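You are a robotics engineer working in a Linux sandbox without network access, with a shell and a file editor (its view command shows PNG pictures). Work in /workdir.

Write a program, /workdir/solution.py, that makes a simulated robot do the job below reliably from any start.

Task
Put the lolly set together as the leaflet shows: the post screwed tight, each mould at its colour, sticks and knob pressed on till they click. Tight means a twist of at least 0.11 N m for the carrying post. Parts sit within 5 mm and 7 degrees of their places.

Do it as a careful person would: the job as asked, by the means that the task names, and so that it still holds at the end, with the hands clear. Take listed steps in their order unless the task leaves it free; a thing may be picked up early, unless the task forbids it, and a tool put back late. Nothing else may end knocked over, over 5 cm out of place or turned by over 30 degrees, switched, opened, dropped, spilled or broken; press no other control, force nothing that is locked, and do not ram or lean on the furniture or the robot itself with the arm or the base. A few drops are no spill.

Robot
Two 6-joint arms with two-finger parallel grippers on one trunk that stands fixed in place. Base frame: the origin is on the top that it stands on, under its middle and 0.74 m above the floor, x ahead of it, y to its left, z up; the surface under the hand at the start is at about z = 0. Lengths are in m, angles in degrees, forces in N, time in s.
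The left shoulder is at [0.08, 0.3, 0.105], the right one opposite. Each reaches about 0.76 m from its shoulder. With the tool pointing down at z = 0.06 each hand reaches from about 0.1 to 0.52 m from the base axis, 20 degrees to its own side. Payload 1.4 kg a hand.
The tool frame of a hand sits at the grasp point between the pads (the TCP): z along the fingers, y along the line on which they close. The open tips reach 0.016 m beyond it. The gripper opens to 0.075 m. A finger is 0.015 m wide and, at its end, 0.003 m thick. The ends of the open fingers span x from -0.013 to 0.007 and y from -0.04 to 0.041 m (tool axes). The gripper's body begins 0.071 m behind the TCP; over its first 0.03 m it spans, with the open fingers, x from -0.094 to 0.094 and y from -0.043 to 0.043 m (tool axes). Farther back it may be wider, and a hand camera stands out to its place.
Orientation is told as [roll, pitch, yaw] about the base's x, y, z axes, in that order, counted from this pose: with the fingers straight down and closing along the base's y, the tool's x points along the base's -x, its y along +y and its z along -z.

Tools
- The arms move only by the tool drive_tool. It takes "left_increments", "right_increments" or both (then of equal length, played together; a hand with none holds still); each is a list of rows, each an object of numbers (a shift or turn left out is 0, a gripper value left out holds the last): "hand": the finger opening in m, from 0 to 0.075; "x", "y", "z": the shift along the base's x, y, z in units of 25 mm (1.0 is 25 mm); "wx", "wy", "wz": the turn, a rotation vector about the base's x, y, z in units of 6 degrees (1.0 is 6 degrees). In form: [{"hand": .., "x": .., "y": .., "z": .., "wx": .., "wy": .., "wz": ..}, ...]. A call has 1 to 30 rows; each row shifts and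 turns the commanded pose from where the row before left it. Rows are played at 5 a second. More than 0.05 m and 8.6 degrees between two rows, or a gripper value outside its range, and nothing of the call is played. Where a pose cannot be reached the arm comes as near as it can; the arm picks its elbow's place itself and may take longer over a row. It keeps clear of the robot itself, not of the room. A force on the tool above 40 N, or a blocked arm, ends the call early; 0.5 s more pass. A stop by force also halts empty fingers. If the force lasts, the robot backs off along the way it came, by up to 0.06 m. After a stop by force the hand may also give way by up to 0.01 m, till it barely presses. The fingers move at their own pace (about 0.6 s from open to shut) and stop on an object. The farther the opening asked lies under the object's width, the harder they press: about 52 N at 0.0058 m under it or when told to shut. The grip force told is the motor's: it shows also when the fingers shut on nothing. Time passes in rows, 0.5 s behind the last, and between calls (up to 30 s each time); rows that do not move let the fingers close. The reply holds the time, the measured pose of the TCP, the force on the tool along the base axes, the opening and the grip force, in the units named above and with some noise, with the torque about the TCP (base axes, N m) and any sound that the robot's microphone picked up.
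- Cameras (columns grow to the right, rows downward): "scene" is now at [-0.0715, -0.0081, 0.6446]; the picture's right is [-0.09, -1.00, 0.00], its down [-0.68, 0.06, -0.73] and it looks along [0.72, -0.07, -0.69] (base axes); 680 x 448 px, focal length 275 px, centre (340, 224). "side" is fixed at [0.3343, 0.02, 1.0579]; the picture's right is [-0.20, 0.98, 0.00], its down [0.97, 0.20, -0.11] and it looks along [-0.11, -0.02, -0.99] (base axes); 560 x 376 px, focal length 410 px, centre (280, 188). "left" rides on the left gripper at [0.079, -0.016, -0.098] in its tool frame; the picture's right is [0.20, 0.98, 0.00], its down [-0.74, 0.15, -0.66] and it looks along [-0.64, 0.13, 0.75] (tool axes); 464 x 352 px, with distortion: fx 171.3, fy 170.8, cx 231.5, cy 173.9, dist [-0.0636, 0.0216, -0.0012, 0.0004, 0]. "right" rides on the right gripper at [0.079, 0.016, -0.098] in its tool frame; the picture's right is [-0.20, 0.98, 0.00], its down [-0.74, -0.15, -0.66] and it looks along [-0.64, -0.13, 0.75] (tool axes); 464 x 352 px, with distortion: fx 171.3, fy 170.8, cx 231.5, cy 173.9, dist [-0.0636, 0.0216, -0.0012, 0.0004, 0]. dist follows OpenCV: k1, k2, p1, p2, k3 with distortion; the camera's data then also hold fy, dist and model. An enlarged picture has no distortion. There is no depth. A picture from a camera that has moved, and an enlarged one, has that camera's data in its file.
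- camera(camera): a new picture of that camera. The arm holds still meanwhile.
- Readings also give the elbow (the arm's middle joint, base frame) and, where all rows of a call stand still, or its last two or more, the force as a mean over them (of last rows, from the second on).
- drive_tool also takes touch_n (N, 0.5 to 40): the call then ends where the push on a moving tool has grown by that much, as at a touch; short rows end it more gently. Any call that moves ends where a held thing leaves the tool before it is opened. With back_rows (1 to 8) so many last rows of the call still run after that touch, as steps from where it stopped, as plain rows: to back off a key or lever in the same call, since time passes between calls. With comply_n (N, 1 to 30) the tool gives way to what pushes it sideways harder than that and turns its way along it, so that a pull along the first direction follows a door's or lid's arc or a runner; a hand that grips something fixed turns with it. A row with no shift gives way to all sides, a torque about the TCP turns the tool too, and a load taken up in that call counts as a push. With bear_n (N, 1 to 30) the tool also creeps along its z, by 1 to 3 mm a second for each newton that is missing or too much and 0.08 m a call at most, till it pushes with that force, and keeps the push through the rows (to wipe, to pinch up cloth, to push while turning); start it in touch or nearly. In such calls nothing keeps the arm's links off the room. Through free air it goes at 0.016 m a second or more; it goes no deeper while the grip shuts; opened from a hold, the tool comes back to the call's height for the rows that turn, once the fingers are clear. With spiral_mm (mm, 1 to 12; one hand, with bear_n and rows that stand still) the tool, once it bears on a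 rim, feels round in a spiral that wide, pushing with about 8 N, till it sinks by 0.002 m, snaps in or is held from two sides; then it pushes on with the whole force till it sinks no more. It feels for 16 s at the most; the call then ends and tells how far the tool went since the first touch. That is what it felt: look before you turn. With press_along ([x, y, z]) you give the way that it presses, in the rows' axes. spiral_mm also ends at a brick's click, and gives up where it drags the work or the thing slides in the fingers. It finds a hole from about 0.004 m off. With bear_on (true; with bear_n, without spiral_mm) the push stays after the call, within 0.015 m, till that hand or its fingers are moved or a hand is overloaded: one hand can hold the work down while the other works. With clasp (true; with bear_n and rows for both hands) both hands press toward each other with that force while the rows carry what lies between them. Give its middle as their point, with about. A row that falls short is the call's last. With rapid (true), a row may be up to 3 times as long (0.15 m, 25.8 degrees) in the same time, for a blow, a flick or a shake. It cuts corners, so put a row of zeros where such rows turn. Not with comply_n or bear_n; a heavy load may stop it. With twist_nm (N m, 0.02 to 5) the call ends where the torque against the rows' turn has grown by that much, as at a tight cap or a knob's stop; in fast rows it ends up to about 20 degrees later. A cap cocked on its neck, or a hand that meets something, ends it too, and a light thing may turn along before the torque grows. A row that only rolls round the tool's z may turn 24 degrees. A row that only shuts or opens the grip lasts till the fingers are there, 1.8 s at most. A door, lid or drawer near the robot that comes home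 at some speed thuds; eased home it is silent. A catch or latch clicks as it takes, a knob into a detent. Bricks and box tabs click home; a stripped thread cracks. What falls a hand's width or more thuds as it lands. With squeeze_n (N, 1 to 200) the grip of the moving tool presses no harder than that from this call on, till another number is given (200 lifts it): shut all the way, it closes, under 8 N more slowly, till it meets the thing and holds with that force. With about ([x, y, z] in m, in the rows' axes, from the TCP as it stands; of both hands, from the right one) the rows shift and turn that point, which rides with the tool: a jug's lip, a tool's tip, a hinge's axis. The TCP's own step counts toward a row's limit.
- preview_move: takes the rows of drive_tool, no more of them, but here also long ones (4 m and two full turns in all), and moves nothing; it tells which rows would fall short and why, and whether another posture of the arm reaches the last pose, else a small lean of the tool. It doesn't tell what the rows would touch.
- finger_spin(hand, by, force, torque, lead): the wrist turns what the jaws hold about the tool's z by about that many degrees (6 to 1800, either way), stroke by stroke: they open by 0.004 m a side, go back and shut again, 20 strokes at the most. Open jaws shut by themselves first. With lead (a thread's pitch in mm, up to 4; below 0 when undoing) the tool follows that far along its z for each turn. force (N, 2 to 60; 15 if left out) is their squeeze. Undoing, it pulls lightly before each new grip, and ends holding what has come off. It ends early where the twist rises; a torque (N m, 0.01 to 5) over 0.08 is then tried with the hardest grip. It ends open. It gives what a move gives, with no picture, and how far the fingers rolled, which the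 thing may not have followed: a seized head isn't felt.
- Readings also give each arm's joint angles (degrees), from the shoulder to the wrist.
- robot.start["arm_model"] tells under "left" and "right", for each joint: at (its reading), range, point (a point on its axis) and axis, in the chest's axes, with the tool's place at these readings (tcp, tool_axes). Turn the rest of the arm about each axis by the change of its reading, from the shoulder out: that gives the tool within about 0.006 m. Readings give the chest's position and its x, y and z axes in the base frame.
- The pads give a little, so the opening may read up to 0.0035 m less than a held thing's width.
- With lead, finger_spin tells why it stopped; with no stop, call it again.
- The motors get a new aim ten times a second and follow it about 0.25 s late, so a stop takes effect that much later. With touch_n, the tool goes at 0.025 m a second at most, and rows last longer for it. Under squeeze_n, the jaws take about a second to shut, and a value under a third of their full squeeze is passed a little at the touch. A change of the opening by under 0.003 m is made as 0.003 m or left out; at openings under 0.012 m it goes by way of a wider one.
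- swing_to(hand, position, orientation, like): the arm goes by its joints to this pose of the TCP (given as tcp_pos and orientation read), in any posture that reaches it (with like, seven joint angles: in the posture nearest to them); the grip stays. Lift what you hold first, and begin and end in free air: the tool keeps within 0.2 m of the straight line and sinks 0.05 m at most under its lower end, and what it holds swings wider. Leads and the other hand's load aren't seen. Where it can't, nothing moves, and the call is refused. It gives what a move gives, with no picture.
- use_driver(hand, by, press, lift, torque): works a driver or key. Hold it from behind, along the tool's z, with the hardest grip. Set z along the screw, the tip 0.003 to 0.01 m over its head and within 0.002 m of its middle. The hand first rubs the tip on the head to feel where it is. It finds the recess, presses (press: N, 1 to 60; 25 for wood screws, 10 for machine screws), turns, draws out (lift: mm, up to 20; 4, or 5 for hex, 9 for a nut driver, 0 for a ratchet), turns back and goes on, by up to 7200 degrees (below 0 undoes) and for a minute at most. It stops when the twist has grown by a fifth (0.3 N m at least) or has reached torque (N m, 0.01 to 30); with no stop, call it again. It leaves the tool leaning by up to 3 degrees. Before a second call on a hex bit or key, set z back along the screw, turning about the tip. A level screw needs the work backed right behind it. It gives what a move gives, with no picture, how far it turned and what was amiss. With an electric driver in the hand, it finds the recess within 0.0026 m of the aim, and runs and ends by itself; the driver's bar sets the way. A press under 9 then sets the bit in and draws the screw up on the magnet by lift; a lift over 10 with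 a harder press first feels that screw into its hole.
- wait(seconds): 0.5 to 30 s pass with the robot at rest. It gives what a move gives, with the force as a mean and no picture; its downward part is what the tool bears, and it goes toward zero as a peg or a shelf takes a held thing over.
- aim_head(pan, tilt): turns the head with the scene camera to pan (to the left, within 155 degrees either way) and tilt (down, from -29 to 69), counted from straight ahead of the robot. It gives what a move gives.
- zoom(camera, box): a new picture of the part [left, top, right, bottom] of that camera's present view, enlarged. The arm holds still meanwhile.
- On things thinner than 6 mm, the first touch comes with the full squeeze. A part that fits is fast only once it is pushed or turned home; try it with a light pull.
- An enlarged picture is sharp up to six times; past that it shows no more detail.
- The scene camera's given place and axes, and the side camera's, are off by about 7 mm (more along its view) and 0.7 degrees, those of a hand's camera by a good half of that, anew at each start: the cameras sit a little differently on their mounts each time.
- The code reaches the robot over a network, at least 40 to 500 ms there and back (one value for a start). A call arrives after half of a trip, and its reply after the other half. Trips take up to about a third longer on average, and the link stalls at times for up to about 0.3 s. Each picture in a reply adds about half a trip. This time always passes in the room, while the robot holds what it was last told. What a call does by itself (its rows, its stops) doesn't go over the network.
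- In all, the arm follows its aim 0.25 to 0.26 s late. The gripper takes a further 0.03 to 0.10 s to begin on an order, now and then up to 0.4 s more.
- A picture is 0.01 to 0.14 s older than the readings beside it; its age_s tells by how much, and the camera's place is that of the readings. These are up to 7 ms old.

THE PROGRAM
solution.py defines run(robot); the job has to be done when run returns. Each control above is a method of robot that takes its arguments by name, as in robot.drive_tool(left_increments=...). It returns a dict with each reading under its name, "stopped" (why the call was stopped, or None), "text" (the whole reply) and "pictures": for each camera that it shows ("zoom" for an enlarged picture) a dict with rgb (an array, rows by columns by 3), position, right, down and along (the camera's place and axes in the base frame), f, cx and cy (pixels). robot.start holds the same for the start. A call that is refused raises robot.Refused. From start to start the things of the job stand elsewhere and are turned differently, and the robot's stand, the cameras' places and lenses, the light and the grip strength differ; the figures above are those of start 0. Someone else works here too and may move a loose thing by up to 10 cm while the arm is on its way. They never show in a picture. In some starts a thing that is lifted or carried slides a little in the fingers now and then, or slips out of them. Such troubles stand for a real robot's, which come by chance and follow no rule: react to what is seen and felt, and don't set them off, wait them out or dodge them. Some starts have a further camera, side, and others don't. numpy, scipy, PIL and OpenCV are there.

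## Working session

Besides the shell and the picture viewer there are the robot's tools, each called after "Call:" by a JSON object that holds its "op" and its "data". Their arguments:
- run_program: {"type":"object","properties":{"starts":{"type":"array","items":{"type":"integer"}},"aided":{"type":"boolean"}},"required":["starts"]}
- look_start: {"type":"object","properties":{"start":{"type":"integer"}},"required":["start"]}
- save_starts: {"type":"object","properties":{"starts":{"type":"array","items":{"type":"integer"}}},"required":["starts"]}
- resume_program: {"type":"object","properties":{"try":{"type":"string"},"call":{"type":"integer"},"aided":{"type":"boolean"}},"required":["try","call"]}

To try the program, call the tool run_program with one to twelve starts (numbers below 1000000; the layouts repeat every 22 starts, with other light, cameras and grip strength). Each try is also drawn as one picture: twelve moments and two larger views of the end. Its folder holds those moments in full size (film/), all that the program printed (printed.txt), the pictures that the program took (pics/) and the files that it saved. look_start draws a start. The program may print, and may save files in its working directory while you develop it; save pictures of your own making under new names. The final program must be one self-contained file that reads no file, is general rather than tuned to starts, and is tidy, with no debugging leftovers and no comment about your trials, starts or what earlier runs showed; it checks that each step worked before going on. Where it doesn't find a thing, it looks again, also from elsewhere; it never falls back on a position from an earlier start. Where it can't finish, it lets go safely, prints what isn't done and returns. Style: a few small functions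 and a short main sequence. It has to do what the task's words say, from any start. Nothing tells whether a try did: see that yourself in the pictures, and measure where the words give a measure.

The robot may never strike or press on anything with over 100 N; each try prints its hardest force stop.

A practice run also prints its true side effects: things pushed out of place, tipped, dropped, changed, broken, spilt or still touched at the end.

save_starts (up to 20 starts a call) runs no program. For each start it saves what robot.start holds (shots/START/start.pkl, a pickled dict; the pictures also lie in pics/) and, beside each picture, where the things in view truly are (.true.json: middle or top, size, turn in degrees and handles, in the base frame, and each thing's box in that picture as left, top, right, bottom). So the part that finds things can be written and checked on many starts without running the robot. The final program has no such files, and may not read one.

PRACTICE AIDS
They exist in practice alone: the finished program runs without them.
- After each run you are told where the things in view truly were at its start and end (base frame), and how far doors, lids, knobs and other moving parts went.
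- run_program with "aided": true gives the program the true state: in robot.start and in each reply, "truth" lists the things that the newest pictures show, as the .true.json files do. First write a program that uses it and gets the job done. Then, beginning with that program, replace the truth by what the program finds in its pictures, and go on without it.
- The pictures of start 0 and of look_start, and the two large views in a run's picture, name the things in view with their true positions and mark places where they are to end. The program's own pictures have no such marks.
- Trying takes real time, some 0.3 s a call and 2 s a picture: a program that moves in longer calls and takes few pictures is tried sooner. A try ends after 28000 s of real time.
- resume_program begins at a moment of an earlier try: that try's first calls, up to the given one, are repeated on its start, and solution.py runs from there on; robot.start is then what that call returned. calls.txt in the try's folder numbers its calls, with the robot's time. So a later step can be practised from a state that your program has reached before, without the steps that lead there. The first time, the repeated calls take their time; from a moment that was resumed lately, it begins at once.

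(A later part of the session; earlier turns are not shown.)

```bash
cd /workdir && ls && ls src && grep -n "loose" src/*.py && grep -n "def follow_stand" -A32 src/survey.py
```

```text
__pycache__
bias1.py
bias2.py
build.sh
calib.py
calib2.py
calib3.py
calib4.py
counter.py
dbg.py
dev.py
dims.py
drop.py
ed.py
edge.py
edge2.py
fl.py
fl2.py
fstat.py
heldset.py
heldtest.py
ins1.py
knob1.py
knob2.py
laxtest.py
lay.py
lg.sh
mock.py
mould1.py
mould2.py
mould3.py
mould4.py
mould5.py
p26.py
p27.py
p28.py
p29.py
p30.py
p31.py
p32.py
p33.py
p34.py
p35.py
pics
pk.py
pl1.py
pl2.py
replay.py
rk.py
rk2.py
runs
sc.py
sc2.py
sc3.py
sheet.py
shots
show_lower.py
solution.py
src
src_tidy
src_v020
src_v025
src_v027
src_v028
src_v029
src_v030
src_v034
src_v035
start0
stat_press.py
sv0.py
sv1.py
sv2.py
sv3.py
sv4.py
t1.py
t2.py
t3.py
t4.py
t5.py
t6.py
tile.py
arm.py
calibrate.py
cell.py
devkit.py
exp1.py
exp10.py
exp11.py
exp12.py
exp13.py
exp14.py
exp15.py
exp16.py
exp2.py
exp3.py
exp4.py
exp5.py
exp6.py
exp7.py
exp8.py
exp9.py
expbase.py
expkit.py
fit.py
grips.py
kin.py
main.py
old_skills.txt
plan.py
room.py
skills.py
survey.py
things.py
src/cell.py:89:        return (np.hypot(*off[:2, 3]) < 0.007 and -0.006 < off[2, 3] < kind.loose and tilt_of(off) < 8
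src/grips.py:36:    It is lifted by so much to come free; entry is how far above its seat it meets its host, loose how high it may
src/grips.py:40:    def __init__(self, shape, copies, across, lift, entry, loose, push, rack, slots, lying):
src/grips.py:42:        self.lift, self.entry, self.loose = lift / 1000, entry / 1000, loose / 1000
src/grips.py:54:    "post": Kind(POST, copies=8, across=[(109, 22.5, 24)], lift=50, entry=12, loose=9, push=9,
src/grips.py:56:    "knob": Kind(KNOB, copies=16, across=[(28, 90, 34)], lift=35, entry=11, loose=8, push=26,
src/grips.py:59:                  lift=50, entry=28, loose=4, push=0, rack="low rack", slots=MOULD_SLOTS,
src/grips.py:62:                  lift=72, entry=56, loose=45, push=16, rack="tall rack", slots=STICK_SLOTS,
src/main.py:14:    """After a mishap: keep a loose part that is still well held, let go of anything else, and rise clear."""
src/plan.py:37:    A part that lies loose may be met askew: it turns to the fingers as they close."""
src/skills.py:137:def lower(cell, arm, at, entry, loose):
src/skills.py:150:        if arm.above(tool) < loose or arm.clicked:
src/skills.py:214:    tool = lower(cell, arm, seat_of(name, cell.things), kind.entry, max(kind.loose, kind.entry / 2))
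src/skills.py:267:    """Take hold of a part that stands loose in its seat, and screw or press it home."""
238:def follow_stand(cell):
239-    """Note where the stand has slid to, as the scene camera shows it. False if it is not near where it was."""
240-    at = cell.things["stand"]
241-    view = cell.head.look(apply(at, STAND.corners))
242-    found = first_good(fit_thing(cell, view, "stand", at, RESTING, search) for search in (0.0, 0.015))
243-    if found.share > 0.55 and found.count > 60:
244-        cell.place("stand", flat(found.at))
245-        return True
246-    return found.shown < 60
247-
248-
249-def find_stand(cell):
250-    if "stand" in cell.things and follow_stand(cell):
251-        return
252-    found = locate(cell, cell.head, cell.head.look(TABLE, 0), "stand")
253-    at = found.at if found else look_around(cell, "stand")
254-    if not cell.head.levelled:
255-        at = cell.head.level_on(at)
256-    if any(name.endswith("mould") for name in cell.seated) and at[:3, 0] @ cell.things["stand"][:3, 0] < 0:
257-        at = at @ turn("z", 180)
258-    cell.place("stand", flat(at))
259-
260-
261-def find_counter(view):
262-    """The counter begins where the table's colour ends on the right."""
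263-    x, y = np.meshgrid(np.arange(0.14, 0.6, 0.004), np.arange(0.36, -0.56, -0.002), indexing="ij")
264-    rgb = sample(view.rgb, view.project(np.dstack([x, y, 0 * x])))
265-    tint = rgb / (rgb.sum(2, keepdims=True) + 1)
266-    some = tint[:90:3, :360:6].reshape(-1, 3)
267-    table = some[np.argmax((cdist(some, some) < 0.01).sum(1))]
268-    unlike = np.percentile(np.linalg.norm(tint - table, axis=2), 8, axis=0)
269-    return shift(y=y[0, 3 + np.argmax((unlike[6:] - unlike[:-6]) * (y[0, 3:-3] < -0.37))])
270-
```

```bash
cd /workdir; wc -l src/*.py
```

```text
   205 src/arm.py
    85 src/calibrate.py
   112 src/cell.py
    38 src/devkit.py
    38 src/exp1.py
    33 src/exp10.py
    49 src/exp11.py
    25 src/exp12.py
    21 src/exp13.py
    53 src/exp14.py
    23 src/exp15.py
    26 src/exp16.py
    36 src/exp2.py
    34 src/exp3.py
    12 src/exp4.py
    14 src/exp5.py
    29 src/exp6.py
    27 src/exp7.py
    39 src/exp8.py
    15 src/exp9.py
    38 src/expbase.py
    64 src/expkit.py
   246 src/fit.py
    88 src/grips.py
   151 src/kin.py
   129 src/main.py
   291 src/plan.py
   122 src/room.py
   311 src/skills.py
   306 src/survey.py
    59 src/things.py
  2719 total
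```

```bash
cd /workdir && cat src/main.py src/skills.py src/cell.py src/grips.py
```

```text
# ---------------------------------------------------------------- the job


def rise(cell):
    """Bring the hands up from their start and out of the scene camera's view."""
    for arm in cell.arms:
        arm.slide(pose(arm.tool()[:3, 3] + (-0.02, 0, 0.08)) @ turn("y", -25) @ DOWN, pace=0.012)
        arm.swing(arm.need(shift(0.3, arm.base[1, 3], 0.28) @ turn("y", -35) @ DOWN))
        arm.swing(arm.park)


def free_hand(cell, arm):
    """After a mishap: keep a loose part that is still well held, let go of anything else, and rise clear."""
    if np.abs(arm.aim - arm.park).max() <= 3 and not arm.holds:
        return
    arm.play([arm.joints()] * 3, push=0)
    name = arm.holds
    if name:
        cell.things[name] = arm.tool() @ arm.held
        arm.snags += 1
        if arm.clicked or cell.at_seat(name):
            cell.note_seated(name, arm.clicked)
        if name in cell.seated or abs(arm.width() - arm.span) > 0.005:
            arm.holds = None
            cell.doubt(name)
    if not arm.holds:
        arm.grip(max(arm.width(), arm.span) + PLAY * (arm.reply[arm.side + "_grasp_force"] > 3))
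    tool = arm.tool()
    for height in (0.075, 0.05, 0.025):
        if all(arm.solve(raised(tool, height * k), 0) is not None for k in (0.5, 1)):
            return arm.slide(raised(tool, height), shake=0.5)


def get_bearings(cell):
    """Find all things anew, measure the arms if that is still to do, and see which parts are in their seats."""
    for arm in cell.arms:
        free_hand(cell, arm)
    survey(cell)
    for arm in cell.arms:
        if not arm.calibrated:
            calibrate(cell, arm)
    if not any(arm.holds for arm in cell.arms):
        for name, found in list(cell.doubts.items()):
            cell.things[name] = look_around(cell, name, found)
            del cell.doubts[name]
    cell.seated = [name for name in ORDER if not cell.holder(name) and cell.at_seat(name)]
    cell.fast = {name for name in cell.seated if name in cell.fast or not kind_of(name).push}


def fetch(cell, name):
    """Bring the stand to where this step's parts go on best, and pick the part up."""
    step = next(step for step in STEPS if name in step)
    goal = best_station(cell, [other for other in step if other not in cell.seated]) if "knob" in cell.fast else None
    if goal is not None:
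        carry_stand(cell, goal)
    choices = (not cell.stops[name] and options(cell, name, cell.things[name], cell.things)
               or options(cell, name, cell.things[name], cell.things, spare=0))
    option = to_seat(cell, name, choices, cell.things) or best_detour(cell, name, choices).option
    take(cell, name, option)
    lift_out(cell, option.arm)


def deliver(cell, arm):
    """Put the held part in its seat, or down at a waystation if this grip does not serve there."""
    name, kind = arm.holds, kind_of(arm.holds)
    if not follow_stand(cell):
        raise Trouble("the stand has moved")
    if turn_for(cell, arm, seat_of(name, cell.things), pressing(kind, held_option(arm).grip)):
        insert(cell, arm)
    else:
        set_down(cell, arm)


def put_on(cell, name):
    """Get a part fast in its seat, from wherever it is."""
    for _ in range(12):
        if name in cell.fast:
            return
        holder = next((arm for arm in cell.arms if arm.holds), None)
        if holder and (holder.snags > 2 or not sight_held(cell, holder)):
            lay_aside(cell, holder)
        elif holder and holder.holds == name:
            deliver(cell, holder)
        elif holder:
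            set_down(cell, holder)
        elif cell.doubts:
            raise Trouble("the %s has still to be found" % next(iter(cell.doubts)))
        elif name in cell.seated:
            fasten(cell, name)
        else:
            fetch(cell, name)
    raise Trouble("the %s does not get home" % name)


def assemble(cell):
    """Work through the leaflet, looking at everything anew at the start, after each mishap and at the end."""
    for _ in range(20):
        try:
            get_bearings(cell)
            if cell.fast == set(ORDER):
                return
            for name in ORDER:
                put_on(cell, name)
        except (Trouble, cell.robot.Refused, ValueError, cv2.error) as trouble:
            print("Looking again, because", trouble)
            cell.mishaps += 1


def stand_down(cell):
    """Put down what is still held and bring the hands clear."""
    for arm in cell.arms:
        try:
            free_hand(cell, arm)
            if arm.holds:
                lay_aside(cell, arm)
            park(cell, arm)
        except Trouble as trouble:
            print("The %s arm stays where it is, because %s" % (arm.side, trouble))


def run(robot):
    cell = Cell(robot)
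    rise(cell)
    cell.head = Head(robot)
    assemble(cell)
    stand_down(cell)
    missing = [name for name in ORDER if name not in cell.fast]
    print("Not done: " + ", ".join(missing) if missing else "The lolly set is put together.")

# ---------------------------------------------------------------- handling the parts

# How far off a guess may be (mm and degrees): for a held part along the tool's axes, and for the host that it goes on.
IN_FINGERS = (3, 0.5, 3, 0.7, 4, 0.7)
HOST_SLACK = {"stand": (4, 4, 1, 0.2, 0.2, 2), "post": (2, 2, 0.2, 0.2, 0.2, 4), "mould": (2, 2, 0.3, 1, 1, 2)}


def glimpse(cell, arm, name, slack, search=0.008):
    """Look with a hand's camera where a thing exactly is, and note that. False if it should show and does not."""
    at, shape = cell.things[name], SHAPES[name]
    view, pivot = arm.look(apply(at, shape.corners), 0.25 if name in SEATS else 0.03), pose(apply(at, shape.centre))
    guesses = (pivot @ turn("z", yaw) @ inv(pivot) @ at for yaw in (0, -7, 7, -14, 14) if abs(yaw) <= 3 * slack[5])
    found = first_good(fit_thing(cell, view, name, guess, slack, search, trust=0.3) for guess in guesses)
    if found.fair():
        cell.place(name, found.at)
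    return found.fair() or found.hidden()


def sight(cell, arm, name, slack, search=0.008):
    if not glimpse(cell, arm, name, slack, search):
        cell.doubt(name)
        raise Trouble("the %s is not where it was" % name)


def sight_held(cell, arm):
    """Look how the part lies in the fingers, where it may have slid or swung. False if that cannot be made out."""
    name, tool = arm.holds, arm.tool()
    view = arm.look(apply(tool @ arm.held, SHAPES[name].corners), 0.25)
    guesses = ((tool @ turn("y", lean) @ arm.held @ shift(z=-drop), search)
               for drop, search in ((0, 0.004), (0, 0.012), (0.014, 0.008)) for lean in (0, -10, 10, -22, 22, -40, 40))
    found = first_good(fit_thing(cell, view, name, at, IN_FINGERS, search, tool, trust=0.3) for at, search in guesses)
    if found.fair():
        arm.held = inv(tool) @ found.at
    return found.fair() or found.hidden()


def hover(cell, arm, tool):
    travel(cell, arm, arm.need(tool))
    arm.settle(tool, 0.003)


def hover_with(cell, arm, at):
    """Bring the held part above a pose, and see that it is still in its place in the fingers."""
    hover(cell, arm, raised(at, kind_of(arm.holds).lift_at(at)) @ inv(arm.held))
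    if not sight_held(cell, arm):
        raise Trouble("the %s has shifted in the fingers" % arm.holds)


def take(cell, name, option):
    """Come down on a part and close the fingers on it."""
    arm, grip, lift = option.arm, option.grip, cell.lift_of(name)

    def tool(height):
        return raised(cell.things[name] @ option.hold, height)

    cell.misses.append(tool(0))
    arm.grip(min(arm.width(), grip.width + PLAY))
    hover(cell, arm, tool(lift))
    arm.grip(grip.width + PLAY)
    sight(cell, arm, name, (5, 5, 1.5, 1.5, 1.5, 6), 0.012)
    arm.slide(tool(lift), shake=1)
    arm.slide(tool(0), shake=0.8)
    glimpse(cell, arm, name, (1.5, 1.5, 1, 0.5, 0.5, 2), 0.004)
    arm.settle(tool(0), 0.0015)
    arm.clicked = False
    arm.grip(0)
    if not grip.least < arm.width() < grip.width + 0.003:
        raise Trouble("the fingers missed the %s" % name)
    cell.misses.pop()
    arm.holds, arm.span, arm.snags = name, round(arm.width() + 0.001, 3), 0
    arm.held = inv(min(grip.tools, key=lambda hold: np.abs(hold - option.hold).sum()))


def lift_out(cell, arm):
    """Lift the part that the fingers have closed on; one that lies is first drawn clear of what stands close by."""
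    tool, lift = arm.tool(arm.aim), cell.lift_of(arm.holds)
    if tilt_of(cell.things[arm.holds]) > 30:
        room, load = cell.room(arm), carried(arm)

        def freedom(step):
            postures = [arm.solve(pose(step) @ raised(tool, height)) for height in (0.01, lift / 2, lift)]
            return -1 if any(q is None for q in postures) else min(room.clearance(q, load, 0.005) for q in postures)

        tool = pose(max(np.vstack([np.zeros(3), ring(0.005, 0, 8), ring(0.01, 0, 8)]), key=freedom)) @ tool
        arm.slide(raised(tool, 0.005), pace=0.003, shake=0.5)
    arm.slide(raised(tool, lift), shake=0.7, push=0)
    arm.settle(raised(tool, lift), 0.004)


def let_go(cell, arm):
    """Open the fingers, rise off the part and look at it."""
    arm.play([arm.joints()] * 3, push=0)
    name, tool = arm.holds, arm.tool()
    cell.things[name], arm.holds = tool @ arm.held, None
    arm.grip(arm.span + PLAY)
    above = raised(tool, cell.lift_of(name))
    arm.slide(above, shake=0.5)
    arm.settle(above, 0.004)
    sight(cell, arm, name, (3, 3, 2, 3, 3, 4))


def held_option(arm):
    """The grip in which an arm holds its part, as it has turned out."""
    return Option(0, arm, Grip(inv(arm.held), kind_of(arm.holds).copies, arm.span, 0), inv(arm.held))


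def turn_for(cell, arm, at, push=0):
    """Choose which way round the held part goes to a pose. False if the arm cannot bring it there."""
    best = best_hold(cell.room(arm), kind_of(arm.holds), held_option(arm).grip, at, push=push, spare=0)
    if best:
        arm.held = inv(best[1])
    return bool(best)


def sink(arm, tool, push):
    """Let the tool down toward a pose in short steps, for as long as it follows."""
    before = np.inf
    while before - arm.above(tool) > 0.002 and not arm.clicked:
        before = arm.above(tool)
        arm.slide(raised(tool, max(before - 0.007, 0)), pace=0.002, shake=0.7, push=push)


def check_held(cell, arm):
    """See that the part has not slid in the fingers since the last look."""
    before, shape = arm.held, SHAPES[arm.holds]
    if not sight_held(cell, arm) or np.abs(apply(before, shape.corners) - apply(arm.held, shape.corners)).max() > 0.004:
        raise Trouble("the %s has slid in the fingers" % arm.holds)


def hops_about(arm, at):
    """Small level shifts, none at first, to try for a hole with."""
    hops = np.vstack([np.zeros(3), ring(0.002, 0, 6)[[0, 3, 1, 4, 2, 5]], ring(0.004, 0, 2)])
    return [pose(hop) for hop in apply(arm.facing(at[:2, 3]), hops)]


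def lower(cell, arm, at, entry, loose):
    """Lower the held part from straight above to a pose, and try a little beside wherever it stops on a rim.

    Gives the tool's pose for the part to be all the way down."""
    arm.slide(raised(at, kind_of(arm.holds).lift_at(at)) @ inv(arm.held), shake=1)
    for count, hop in enumerate(hops_about(arm, at)):
        tool = hop @ at @ inv(arm.held)
        arm.slide(raised(tool, entry + 0.007), shake=1)
        arm.settle(raised(tool, entry + 0.007), 0.0008)
        if count:
            check_held(cell, arm)
        sink(arm, tool, 0)
        sink(arm, tool, 2.5)
        if arm.above(tool) < loose or arm.clicked:
            return tool
        arm.slide(raised(arm.tool(), 0.004), push=0)
    raise Trouble("the %s does not come down where it should" % arm.holds)


def set_down(cell, arm):
    """Put the held part down at a waystation, to be taken in another grip."""
    kind = kind_of(arm.holds)
    at = best_detour(cell, arm.holds, [held_option(arm)], spare=0).at
    turn_for(cell, arm, at)
    hover_with(cell, arm, at)
    cell.stops[arm.holds].append(at)
    in_rack = tilt_of(at) < 30 and at[2, 3] > 0.002
    if in_rack:
        rack = cell.things[kind.rack]
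        sight(cell, arm, kind.rack, (3, 3, 1, 0.2, 0.2, 1.5), 0.005)
        at = cell.things[kind.rack] @ inv(rack) @ at
    lower(cell, arm, at, kind.entry if in_rack else 0.005, 0.008)
    let_go(cell, arm)


def lay_aside(cell, arm):
    """Let a part that is badly held down on the table by feel, to be found anew."""
    room, name = cell.room(arm), arm.holds
    tools = (shift(*spot, 0.022) @ arm.facing(spot) @ turn("z", yaw) @ turn("y", -tilt) @ DOWN
             for radius in (0.07, 0.05) for spot in free_spots(cell, name, cell.things, radius)
             for yaw in (0, -25, 25) for tilt in (30, 10, 50))
    tool = next((tool for tool in tools if rate(room, tool, arm.span, 0.1) is not None), None)
    if tool is None:
        raise Trouble("there is no room to lay the %s aside" % name)
    hover(cell, arm, raised(tool, 0.1))
    sink(arm, tool, 0)
    cell.things[name], arm.holds = arm.tool() @ arm.held, None
    cell.doubt(name)
    arm.grip(arm.span + 2 * PLAY)
    arm.slide(raised(tool, 0.1), shake=0.5)


def press_home(arm, tool):
    """Push straight down toward a pose, harder wherever it goes no deeper, till the held part clicks.

    Near the end it may stand on the rim, so there it is eased before each push, and set over the middle or a little
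    beside."""
    force, most, aim, hops = 8, most_push(tool), tool, itertools.cycle(hops_about(arm, tool))
    while not arm.clicked and force < most + 4:
        before = arm.above(tool)
        if before < -0.012:
            raise Trouble("the %s has gone past its seat" % arm.holds)
        if 0.002 < before < 0.01:
            aim = next(hops) @ tool
            arm.slide(raised(aim, before + 0.002), shake=1, push=0)
        if not arm.clicked:
            arm.press(raised(aim, before), min(force, most))
        force += 4 * (before - arm.above(tool) < 0.003)
    return arm.clicked


def insert(cell, arm):
    """Bring the held part over its seat, aim by eye, lower it in and, if the grip allows, press it home."""
    name, kind = arm.holds, kind_of(arm.holds)
    host = SEATS[name][0]
    hover_with(cell, arm, seat_of(name, cell.things))
    sight(cell, arm, host, HOST_SLACK[host.split()[-1]])
    tool = lower(cell, arm, seat_of(name, cell.things), kind.entry, max(kind.loose, kind.entry / 2))
    cell.note_seated(name, not kind.push or name != "post" and press_home(arm, tool))
    let_go(cell, arm)
    if not cell.at_seat(name):
        raise Trouble("the %s has not stayed in its seat" % name)
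    cell.note_seated(name, name != "post" and arm.clicked)


def stroke_range(cell, arm, turned):
    """From and to which angles the hand can turn about the post; they lie a whole number of its flats apart."""
    def possible(angle):
        return rate(cell.room(arm), turned(angle), arm.span, 0, KINDS["post"].push) is not None

    def reach(sign):
        return [0, *itertools.takewhile(possible, range(15 * sign, 76 * sign, 15 * sign))][-1]

    high, low = reach(1), reach(-1)
    length = min((high - low) // 45 * 45, 90)
    if not length:
        raise Trouble("there is no room to turn the post")
    end = 15 * ((high + low - length) // 30)
    return end + length, end


def screw_tight(cell, arm):
    """Turn the post clockwise, stroke by stroke, till the twist is well above what is asked."""
    axis, tool, angle, twists = pose(cell.things["post"][:3, 3]), arm.tool(arm.aim), 0, [0]

    def turned(degrees):
        return axis @ turn("z", degrees) @ inv(axis) @ tool

    start, end = stroke_range(cell, arm, turned)
    for _ in range(1800 // (start - end)):
        arm.slide(turned(angle), shake=0.6, push=KINDS["post"].push)
        while angle > end:
            angle = max(end, angle - (22.5 if twists[-1] < 0.14 else 4))
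            arm.follow([turned(angle + 1), turned(angle)], pace=0.012)
            twists.append(arm.reply[arm.side + "_moment"][2])
            if min(twists[-2:]) > 0.28 or min(twists[-6:]) > 0.2:
                return True
        arm.play([arm.aim] * 3, push=0)
        tool = raised(tool, min(0, arm.tool()[2, 3] - tool[2, 3]) / 2)
        arm.grip(arm.span + PLAY)
        arm.follow([turned(a) for a in range(end + 15, start + 1, 15)], pace=0.02)
        angle = start
        arm.settle(turned(angle), 0.0025)
        arm.grip(0)
        if abs(arm.width() - arm.span) > 0.004:
            raise Trouble("the fingers missed the post")
    return False


def fasten(cell, name):
    """Take hold of a part that stands loose in its seat, and screw or press it home."""
    option, seat = next(iter(fastening_options(cell, name, cell.things)), None), seat_of(name, cell.things)
    if option is None:
        raise Trouble("no hand can get at the %s to fasten it" % name)
    arm, yaw = option.arm, yaw_of(inv(seat) @ cell.things[name])
    cell.things[name] = cell.things[name] @ turn("z", wrap(yaw, 360 / kind_of(name).copies) - yaw)
    take(cell, name, option)
    cell.note_seated(name, screw_tight(cell, arm) if name == "post" else press_home(arm, seat @ option.hold))
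    let_go(cell, arm)
    if name != "post":
        cell.tries[name] += 1
        down = cell.tries[name] > 2 and (inv(seat) @ cell.things[name])[2, 3] < 0.0015
        cell.note_seated(name, arm.clicked or down)
        if down and not arm.clicked:
            print("The %s is all the way down under the full push, though no click was heard." % name)
    sight(cell, arm, "stand", (6, 6, 1, 0.2, 0.2, 6), 0.015)


def carry_along(cell, arm, handle, poses):
    """Lift the stand, take it through the poses and set it down. False if it does not come down to the table."""
    try:
        arm.slide(raised(poses[0] @ handle, CARRY_LIFT), pace=0.002, shake=0.6, push=-2.5)
        arm.follow([raised(at @ handle, CARRY_LIFT) for at in poses[1:]], pace=0.008, shake=0.5)
    finally:
        cell.place("stand", flat(arm.tool(arm.aim) @ inv(handle)))
        arm.slide(cell.things["stand"] @ handle, pace=0.003, shake=0.5, push=0)
    return arm.above(cell.things["stand"] @ handle) < 0.005


def carry_stand(cell, goal):
    """Carry the stand by its knob to a pose, just above the table, in as many strokes as it takes."""
    for _ in range(6):
        cell.place("stand", cell.things["stand"])
        path = Floor(cell).path(goal)
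        if len(path) < 3:
            return
        option, poses = longest_stroke(cell, path)
        arm = option.arm
        take(cell, "knob", option)
        handle = inv(poses[0]) @ arm.tool(arm.aim)
        if not carry_along(cell, arm, handle, poses):
            carry_along(cell, arm, handle, poses[::-1])
            raise Trouble("something is in the stand's way")
        let_go(cell, arm)
        sight(cell, arm, "stand", (6, 6, 1, 0.2, 0.2, 5), 0.015)

# ---------------------------------------------------------------- what the robot knows


class Cell:
    """The robot, where the things are believed to be, which parts are in their seats, and which have been made fast.

    doubts holds the things that are still to be found for sure, each with its best fit so far, and stops the
    waystations at which each part has been set down."""

    def __init__(self, robot):
        self.robot, self.things, self.seated, self.fast, self.head = robot, {}, [], set(), None
        self.doubts, self.stops = dict.fromkeys(RACKS + ORDER), collections.defaultdict(list)
        self.tries, self.misses, self.mishaps, self.random = collections.Counter(), [], 0, np.random.default_rng(0)
        self.arms = [Arm(robot, "left"), Arm(robot, "right")]
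        self.arms[0].other, self.arms[1].other = self.arms[::-1]

    def room(self, arm, *without):
        return Room(arm, self.things, without + (arm.holds,))

    def holder(self, name):
        return next((arm for arm in self.arms if arm.holds == name), None)

    def with_stand_at(self, at):
        """The things' places if the stand is at a pose, with the parts on it squarely in their seats."""
        things = {**self.things, "stand": at}
        for name in self.seated:
            things[name] = at @ seat_on_stand(name)
            if name not in self.fast:
                things[name][2, 3] = self.things[name][2, 3]
        if "post" in self.seated:
            things["post"] = things["post"] @ turn("z", yaw_of(self.things["post"]) - yaw_of(self.things["stand"]))
        return things

    def place(self, name, at):
        self.things = self.with_stand_at(at) if name == "stand" else {**self.things, name: at}

    def bodies(self, name, at):
        """What else there is, as shapes with their places, if a thing is at a pose."""
        things = self.with_stand_at(at) if name == "stand" else dict(self.things)
        things.update({arm.holds: arm.tool() @ arm.held for arm in self.arms if arm.holds})
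        return ([(SHAPES[other], place) for other, place in things.items() if other != name]
                + [body for arm in self.arms for body in arm_bodies(arm, arm.joints())])

    def slots(self, name):
        """The free slots of a part's rack."""
        kind = kind_of(name)
        slots = [self.things[kind.rack] @ slot for slot in kind.slots if kind.rack in self.things]
        others = [at for other, at in self.things.items() if other != name and other in SEATS]
        return [slot for slot in slots if all(apart(slot, at, kind.shape) > 0.03 for at in others)]

    def lift_of(self, name):
        """How far a part has to rise to come free."""
        at = self.things[name]
        return kind_of(name).lift_at(at) - ((at - seat_of(name, self.things))[2, 3] if name in self.seated else 0)

    def note_seated(self, name, fast):
        self.seated += [name] * (name not in self.seated)
        if fast and name not in self.fast:
            self.fast.add(name)
            self.mishaps = 0

    def whim(self):
        """A random cost that grows with each further mishap on one part, so that other ways get tried."""
        return self.random.uniform(0, max(0, self.mishaps - 1))

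    def wariness(self, tool):
        """The added cost of a pose that is like those at which taking a part has failed."""
        return 3 * sum(alike(tool, miss, 0.02) for miss in self.misses)

    def doubt(self, name):
        if name in SEATS:
            self.doubts[name] = None

    def note_found(self, name, found):
        self.doubts[name] = found
        if found:
            self.things[name] = found.at
            if found.sure():
                del self.doubts[name]

    def at_seat(self, name):
        """Whether a part stands in its seat, fast or not."""
        if name in self.doubts:
            return False
        kind, off = kind_of(name), inv(seat_of(name, self.things)) @ self.things[name]
        if name in self.fast:
            return np.linalg.norm(off[:3, 3]) < 0.015
        return (np.hypot(*off[:2, 3]) < 0.007 and -0.006 < off[2, 3] < kind.loose and tilt_of(off) < 8
                and (kind.copies > 2 or abs(wrap(yaw_of(off), 180)) < 10))


def travel(cell, arm, q):
    """Bring the arm, with what it holds, to a posture, once the other is out of the way."""
    if np.abs(arm.other.aim - arm.other.park).max() > 3:
        travel_alone(cell, arm.other, arm.other.park)
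    travel_alone(cell, arm, q)


def carried(arm):
    """Points on the hand and on what it holds, in the tool's frame."""
    points = hand_points(arm.side, arm.width())
    return np.vstack([points, apply(arm.held, SHAPES[arm.holds].skin)]) if arm.holds else points


def travel_alone(cell, arm, q):
    cell.room(arm).travel(q, carried(arm))


def park(cell, arm):
    if np.abs(arm.aim - arm.park).max() > 3:
        travel_alone(cell, arm, arm.park)

# ---------------------------------------------------------------- how the parts are held and where they belong

PLAY = 0.016  # how much wider than a part the fingers stand when they come and go


class Grip:
    """A way to hold a part: the tool's poses in the part's frame that its symmetry makes alike."""

    def __init__(self, tool, copies, width, cost, yields=0.005):
        self.tools = [turn("z", 360 * k / copies) @ tool for k in range(copies)]
        self.width, self.cost, self.least = width, cost, width - yields


def grips_across(shape, copies, height, yaw, width, flattest=0):
    """The grips across a width of a part, at a height, for all tilts of the tool from the flattest on that clear it."""
    for tilt, back in itertools.product(range(-110, 111, 5), (0, 9)):
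        tool = shift(z=height / 1000) @ turn("z", yaw) @ turn("y", -tilt) @ DOWN @ shift(x=0.002, z=-back / 1000)
        if (abs(tilt) >= flattest and (tilt % 10 == 0 or 0 < tilt < 90)
                and shape.distance(apply(tool, hand_points("left", width / 1000 + 0.006)[::3])).min() > 0.002):
            yield Grip(tool, copies, width / 1000, abs(tilt - 20) / 30 + back / 4 + (yaw != 90) / 2)


def flange_grips():
    """Grips on the rim of a stick's flange, beside the plug, to get it out of a corner."""
    for angle, roll in itertools.product(range(-80, 91, 10), (0, 180)):
        facing = shift(z=0.0015) @ turn("z", angle) @ turn("x", 90) @ turn("z", roll)
        tools = (facing @ shift(x=0.001, z=-back / 2000) for back in range(50, 90))
        tool = next(tool for tool in tools if STICK.distance(apply(tool, hand_points("left", 0.0075))).min() > 0.0012)
        yield Grip(tool @ shift(z=0.0015), 2, 0.012, 9, yields=0.011)


class Kind:
    """A kind of part (mm).

    It is lifted by so much to come free; entry is how far above its seat it meets its host, loose how high it may
    stand once it is in, and push the most that fastening it takes (N). It comes in the slots of a rack, and lies on
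    the table turned about x and y."""

    def __init__(self, shape, copies, across, lift, entry, loose, push, rack, slots, lying):
        self.shape, self.copies, self.push = shape, copies, push
        self.lift, self.entry, self.loose = lift / 1000, entry / 1000, loose / 1000
        self.rack, self.slots = rack, [pose(np.array(slot) / 1000) for slot in slots]
        turns = [turn("x", x) @ turn("y", y) for x, y in lying]
        self.rests = [raised(t, -apply(t, shape.corners)[:, 2].min()) for t in turns]
        self.grips = sorted((grip for way in across for grip in grips_across(shape, copies, *way)),
                            key=lambda grip: grip.cost)

    def lift_at(self, at):
        return self.lift if tilt_of(at) < 30 else 0.04


KINDS = {
    "post": Kind(POST, copies=8, across=[(109, 22.5, 24)], lift=50, entry=12, loose=9, push=9,
                 rack="tall rack", slots=[(45, 78, 4)], lying=[(92.5, 0)]),
    "knob": Kind(KNOB, copies=16, across=[(28, 90, 34)], lift=35, entry=11, loose=8, push=26,
                 rack="tall rack", slots=[(-45, 78, 34)], lying=[(0, 0), (78, 0)]),
    "mould": Kind(MOULD, copies=2, across=[(78, 90, 46), (78, 0, 26.8), (45, 90, 43, 70)],
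                  lift=50, entry=28, loose=4, push=0, rack="low rack", slots=MOULD_SLOTS,
                  lying=[(0, 0), (87.8, 0), (0, 87.6), (180, 0)]),
    "stick": Kind(STICK, copies=2, across=[(26, 90, 23.6), (26, 0, 11.9), (16, 90, 23.6, 70), (-40, 90, 11, 70)],
                  lift=72, entry=56, loose=45, push=16, rack="tall rack", slots=STICK_SLOTS,
                  lying=[(108, 0), (74.5, 0), (0, 115), (0, 68)])}
KINDS["stick"].grips += flange_grips()
# Each part's host and its seat there.
SEATS = {"post": ("stand", shift(z=DECK / 1000)), "knob": ("post", shift(z=0.1246))}
for _colour, _pocket in POCKETS.items():
    SEATS[_colour + " mould"] = ("stand", shift(_pocket[0] / 1000, _pocket[1] / 1000, POCKET_FLOOR / 1000))
    SEATS[_colour + " stick"] = (_colour + " mould", shift(z=0.088))
# The leaflet's steps.
ROWS = [("yellow", "orange", "red"), ("purple", "blue", "green")]
STEPS = [["post"], ["knob"]] + [[colour + kind for colour in row] for row in ROWS for kind in (" mould", " stick")]
ORDER = sum(STEPS, [])
RACKS = ["low rack", "tall rack"]


def kind_of(name):
    return KINDS[name.split()[-1]]


def seat_of(name, things):
    host, seat = SEATS[name]
    return things[host] @ seat


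def seat_on_stand(name):
    host, seat = SEATS[name]
    return seat if host == "stand" else seat_on_stand(host) @ seat
```

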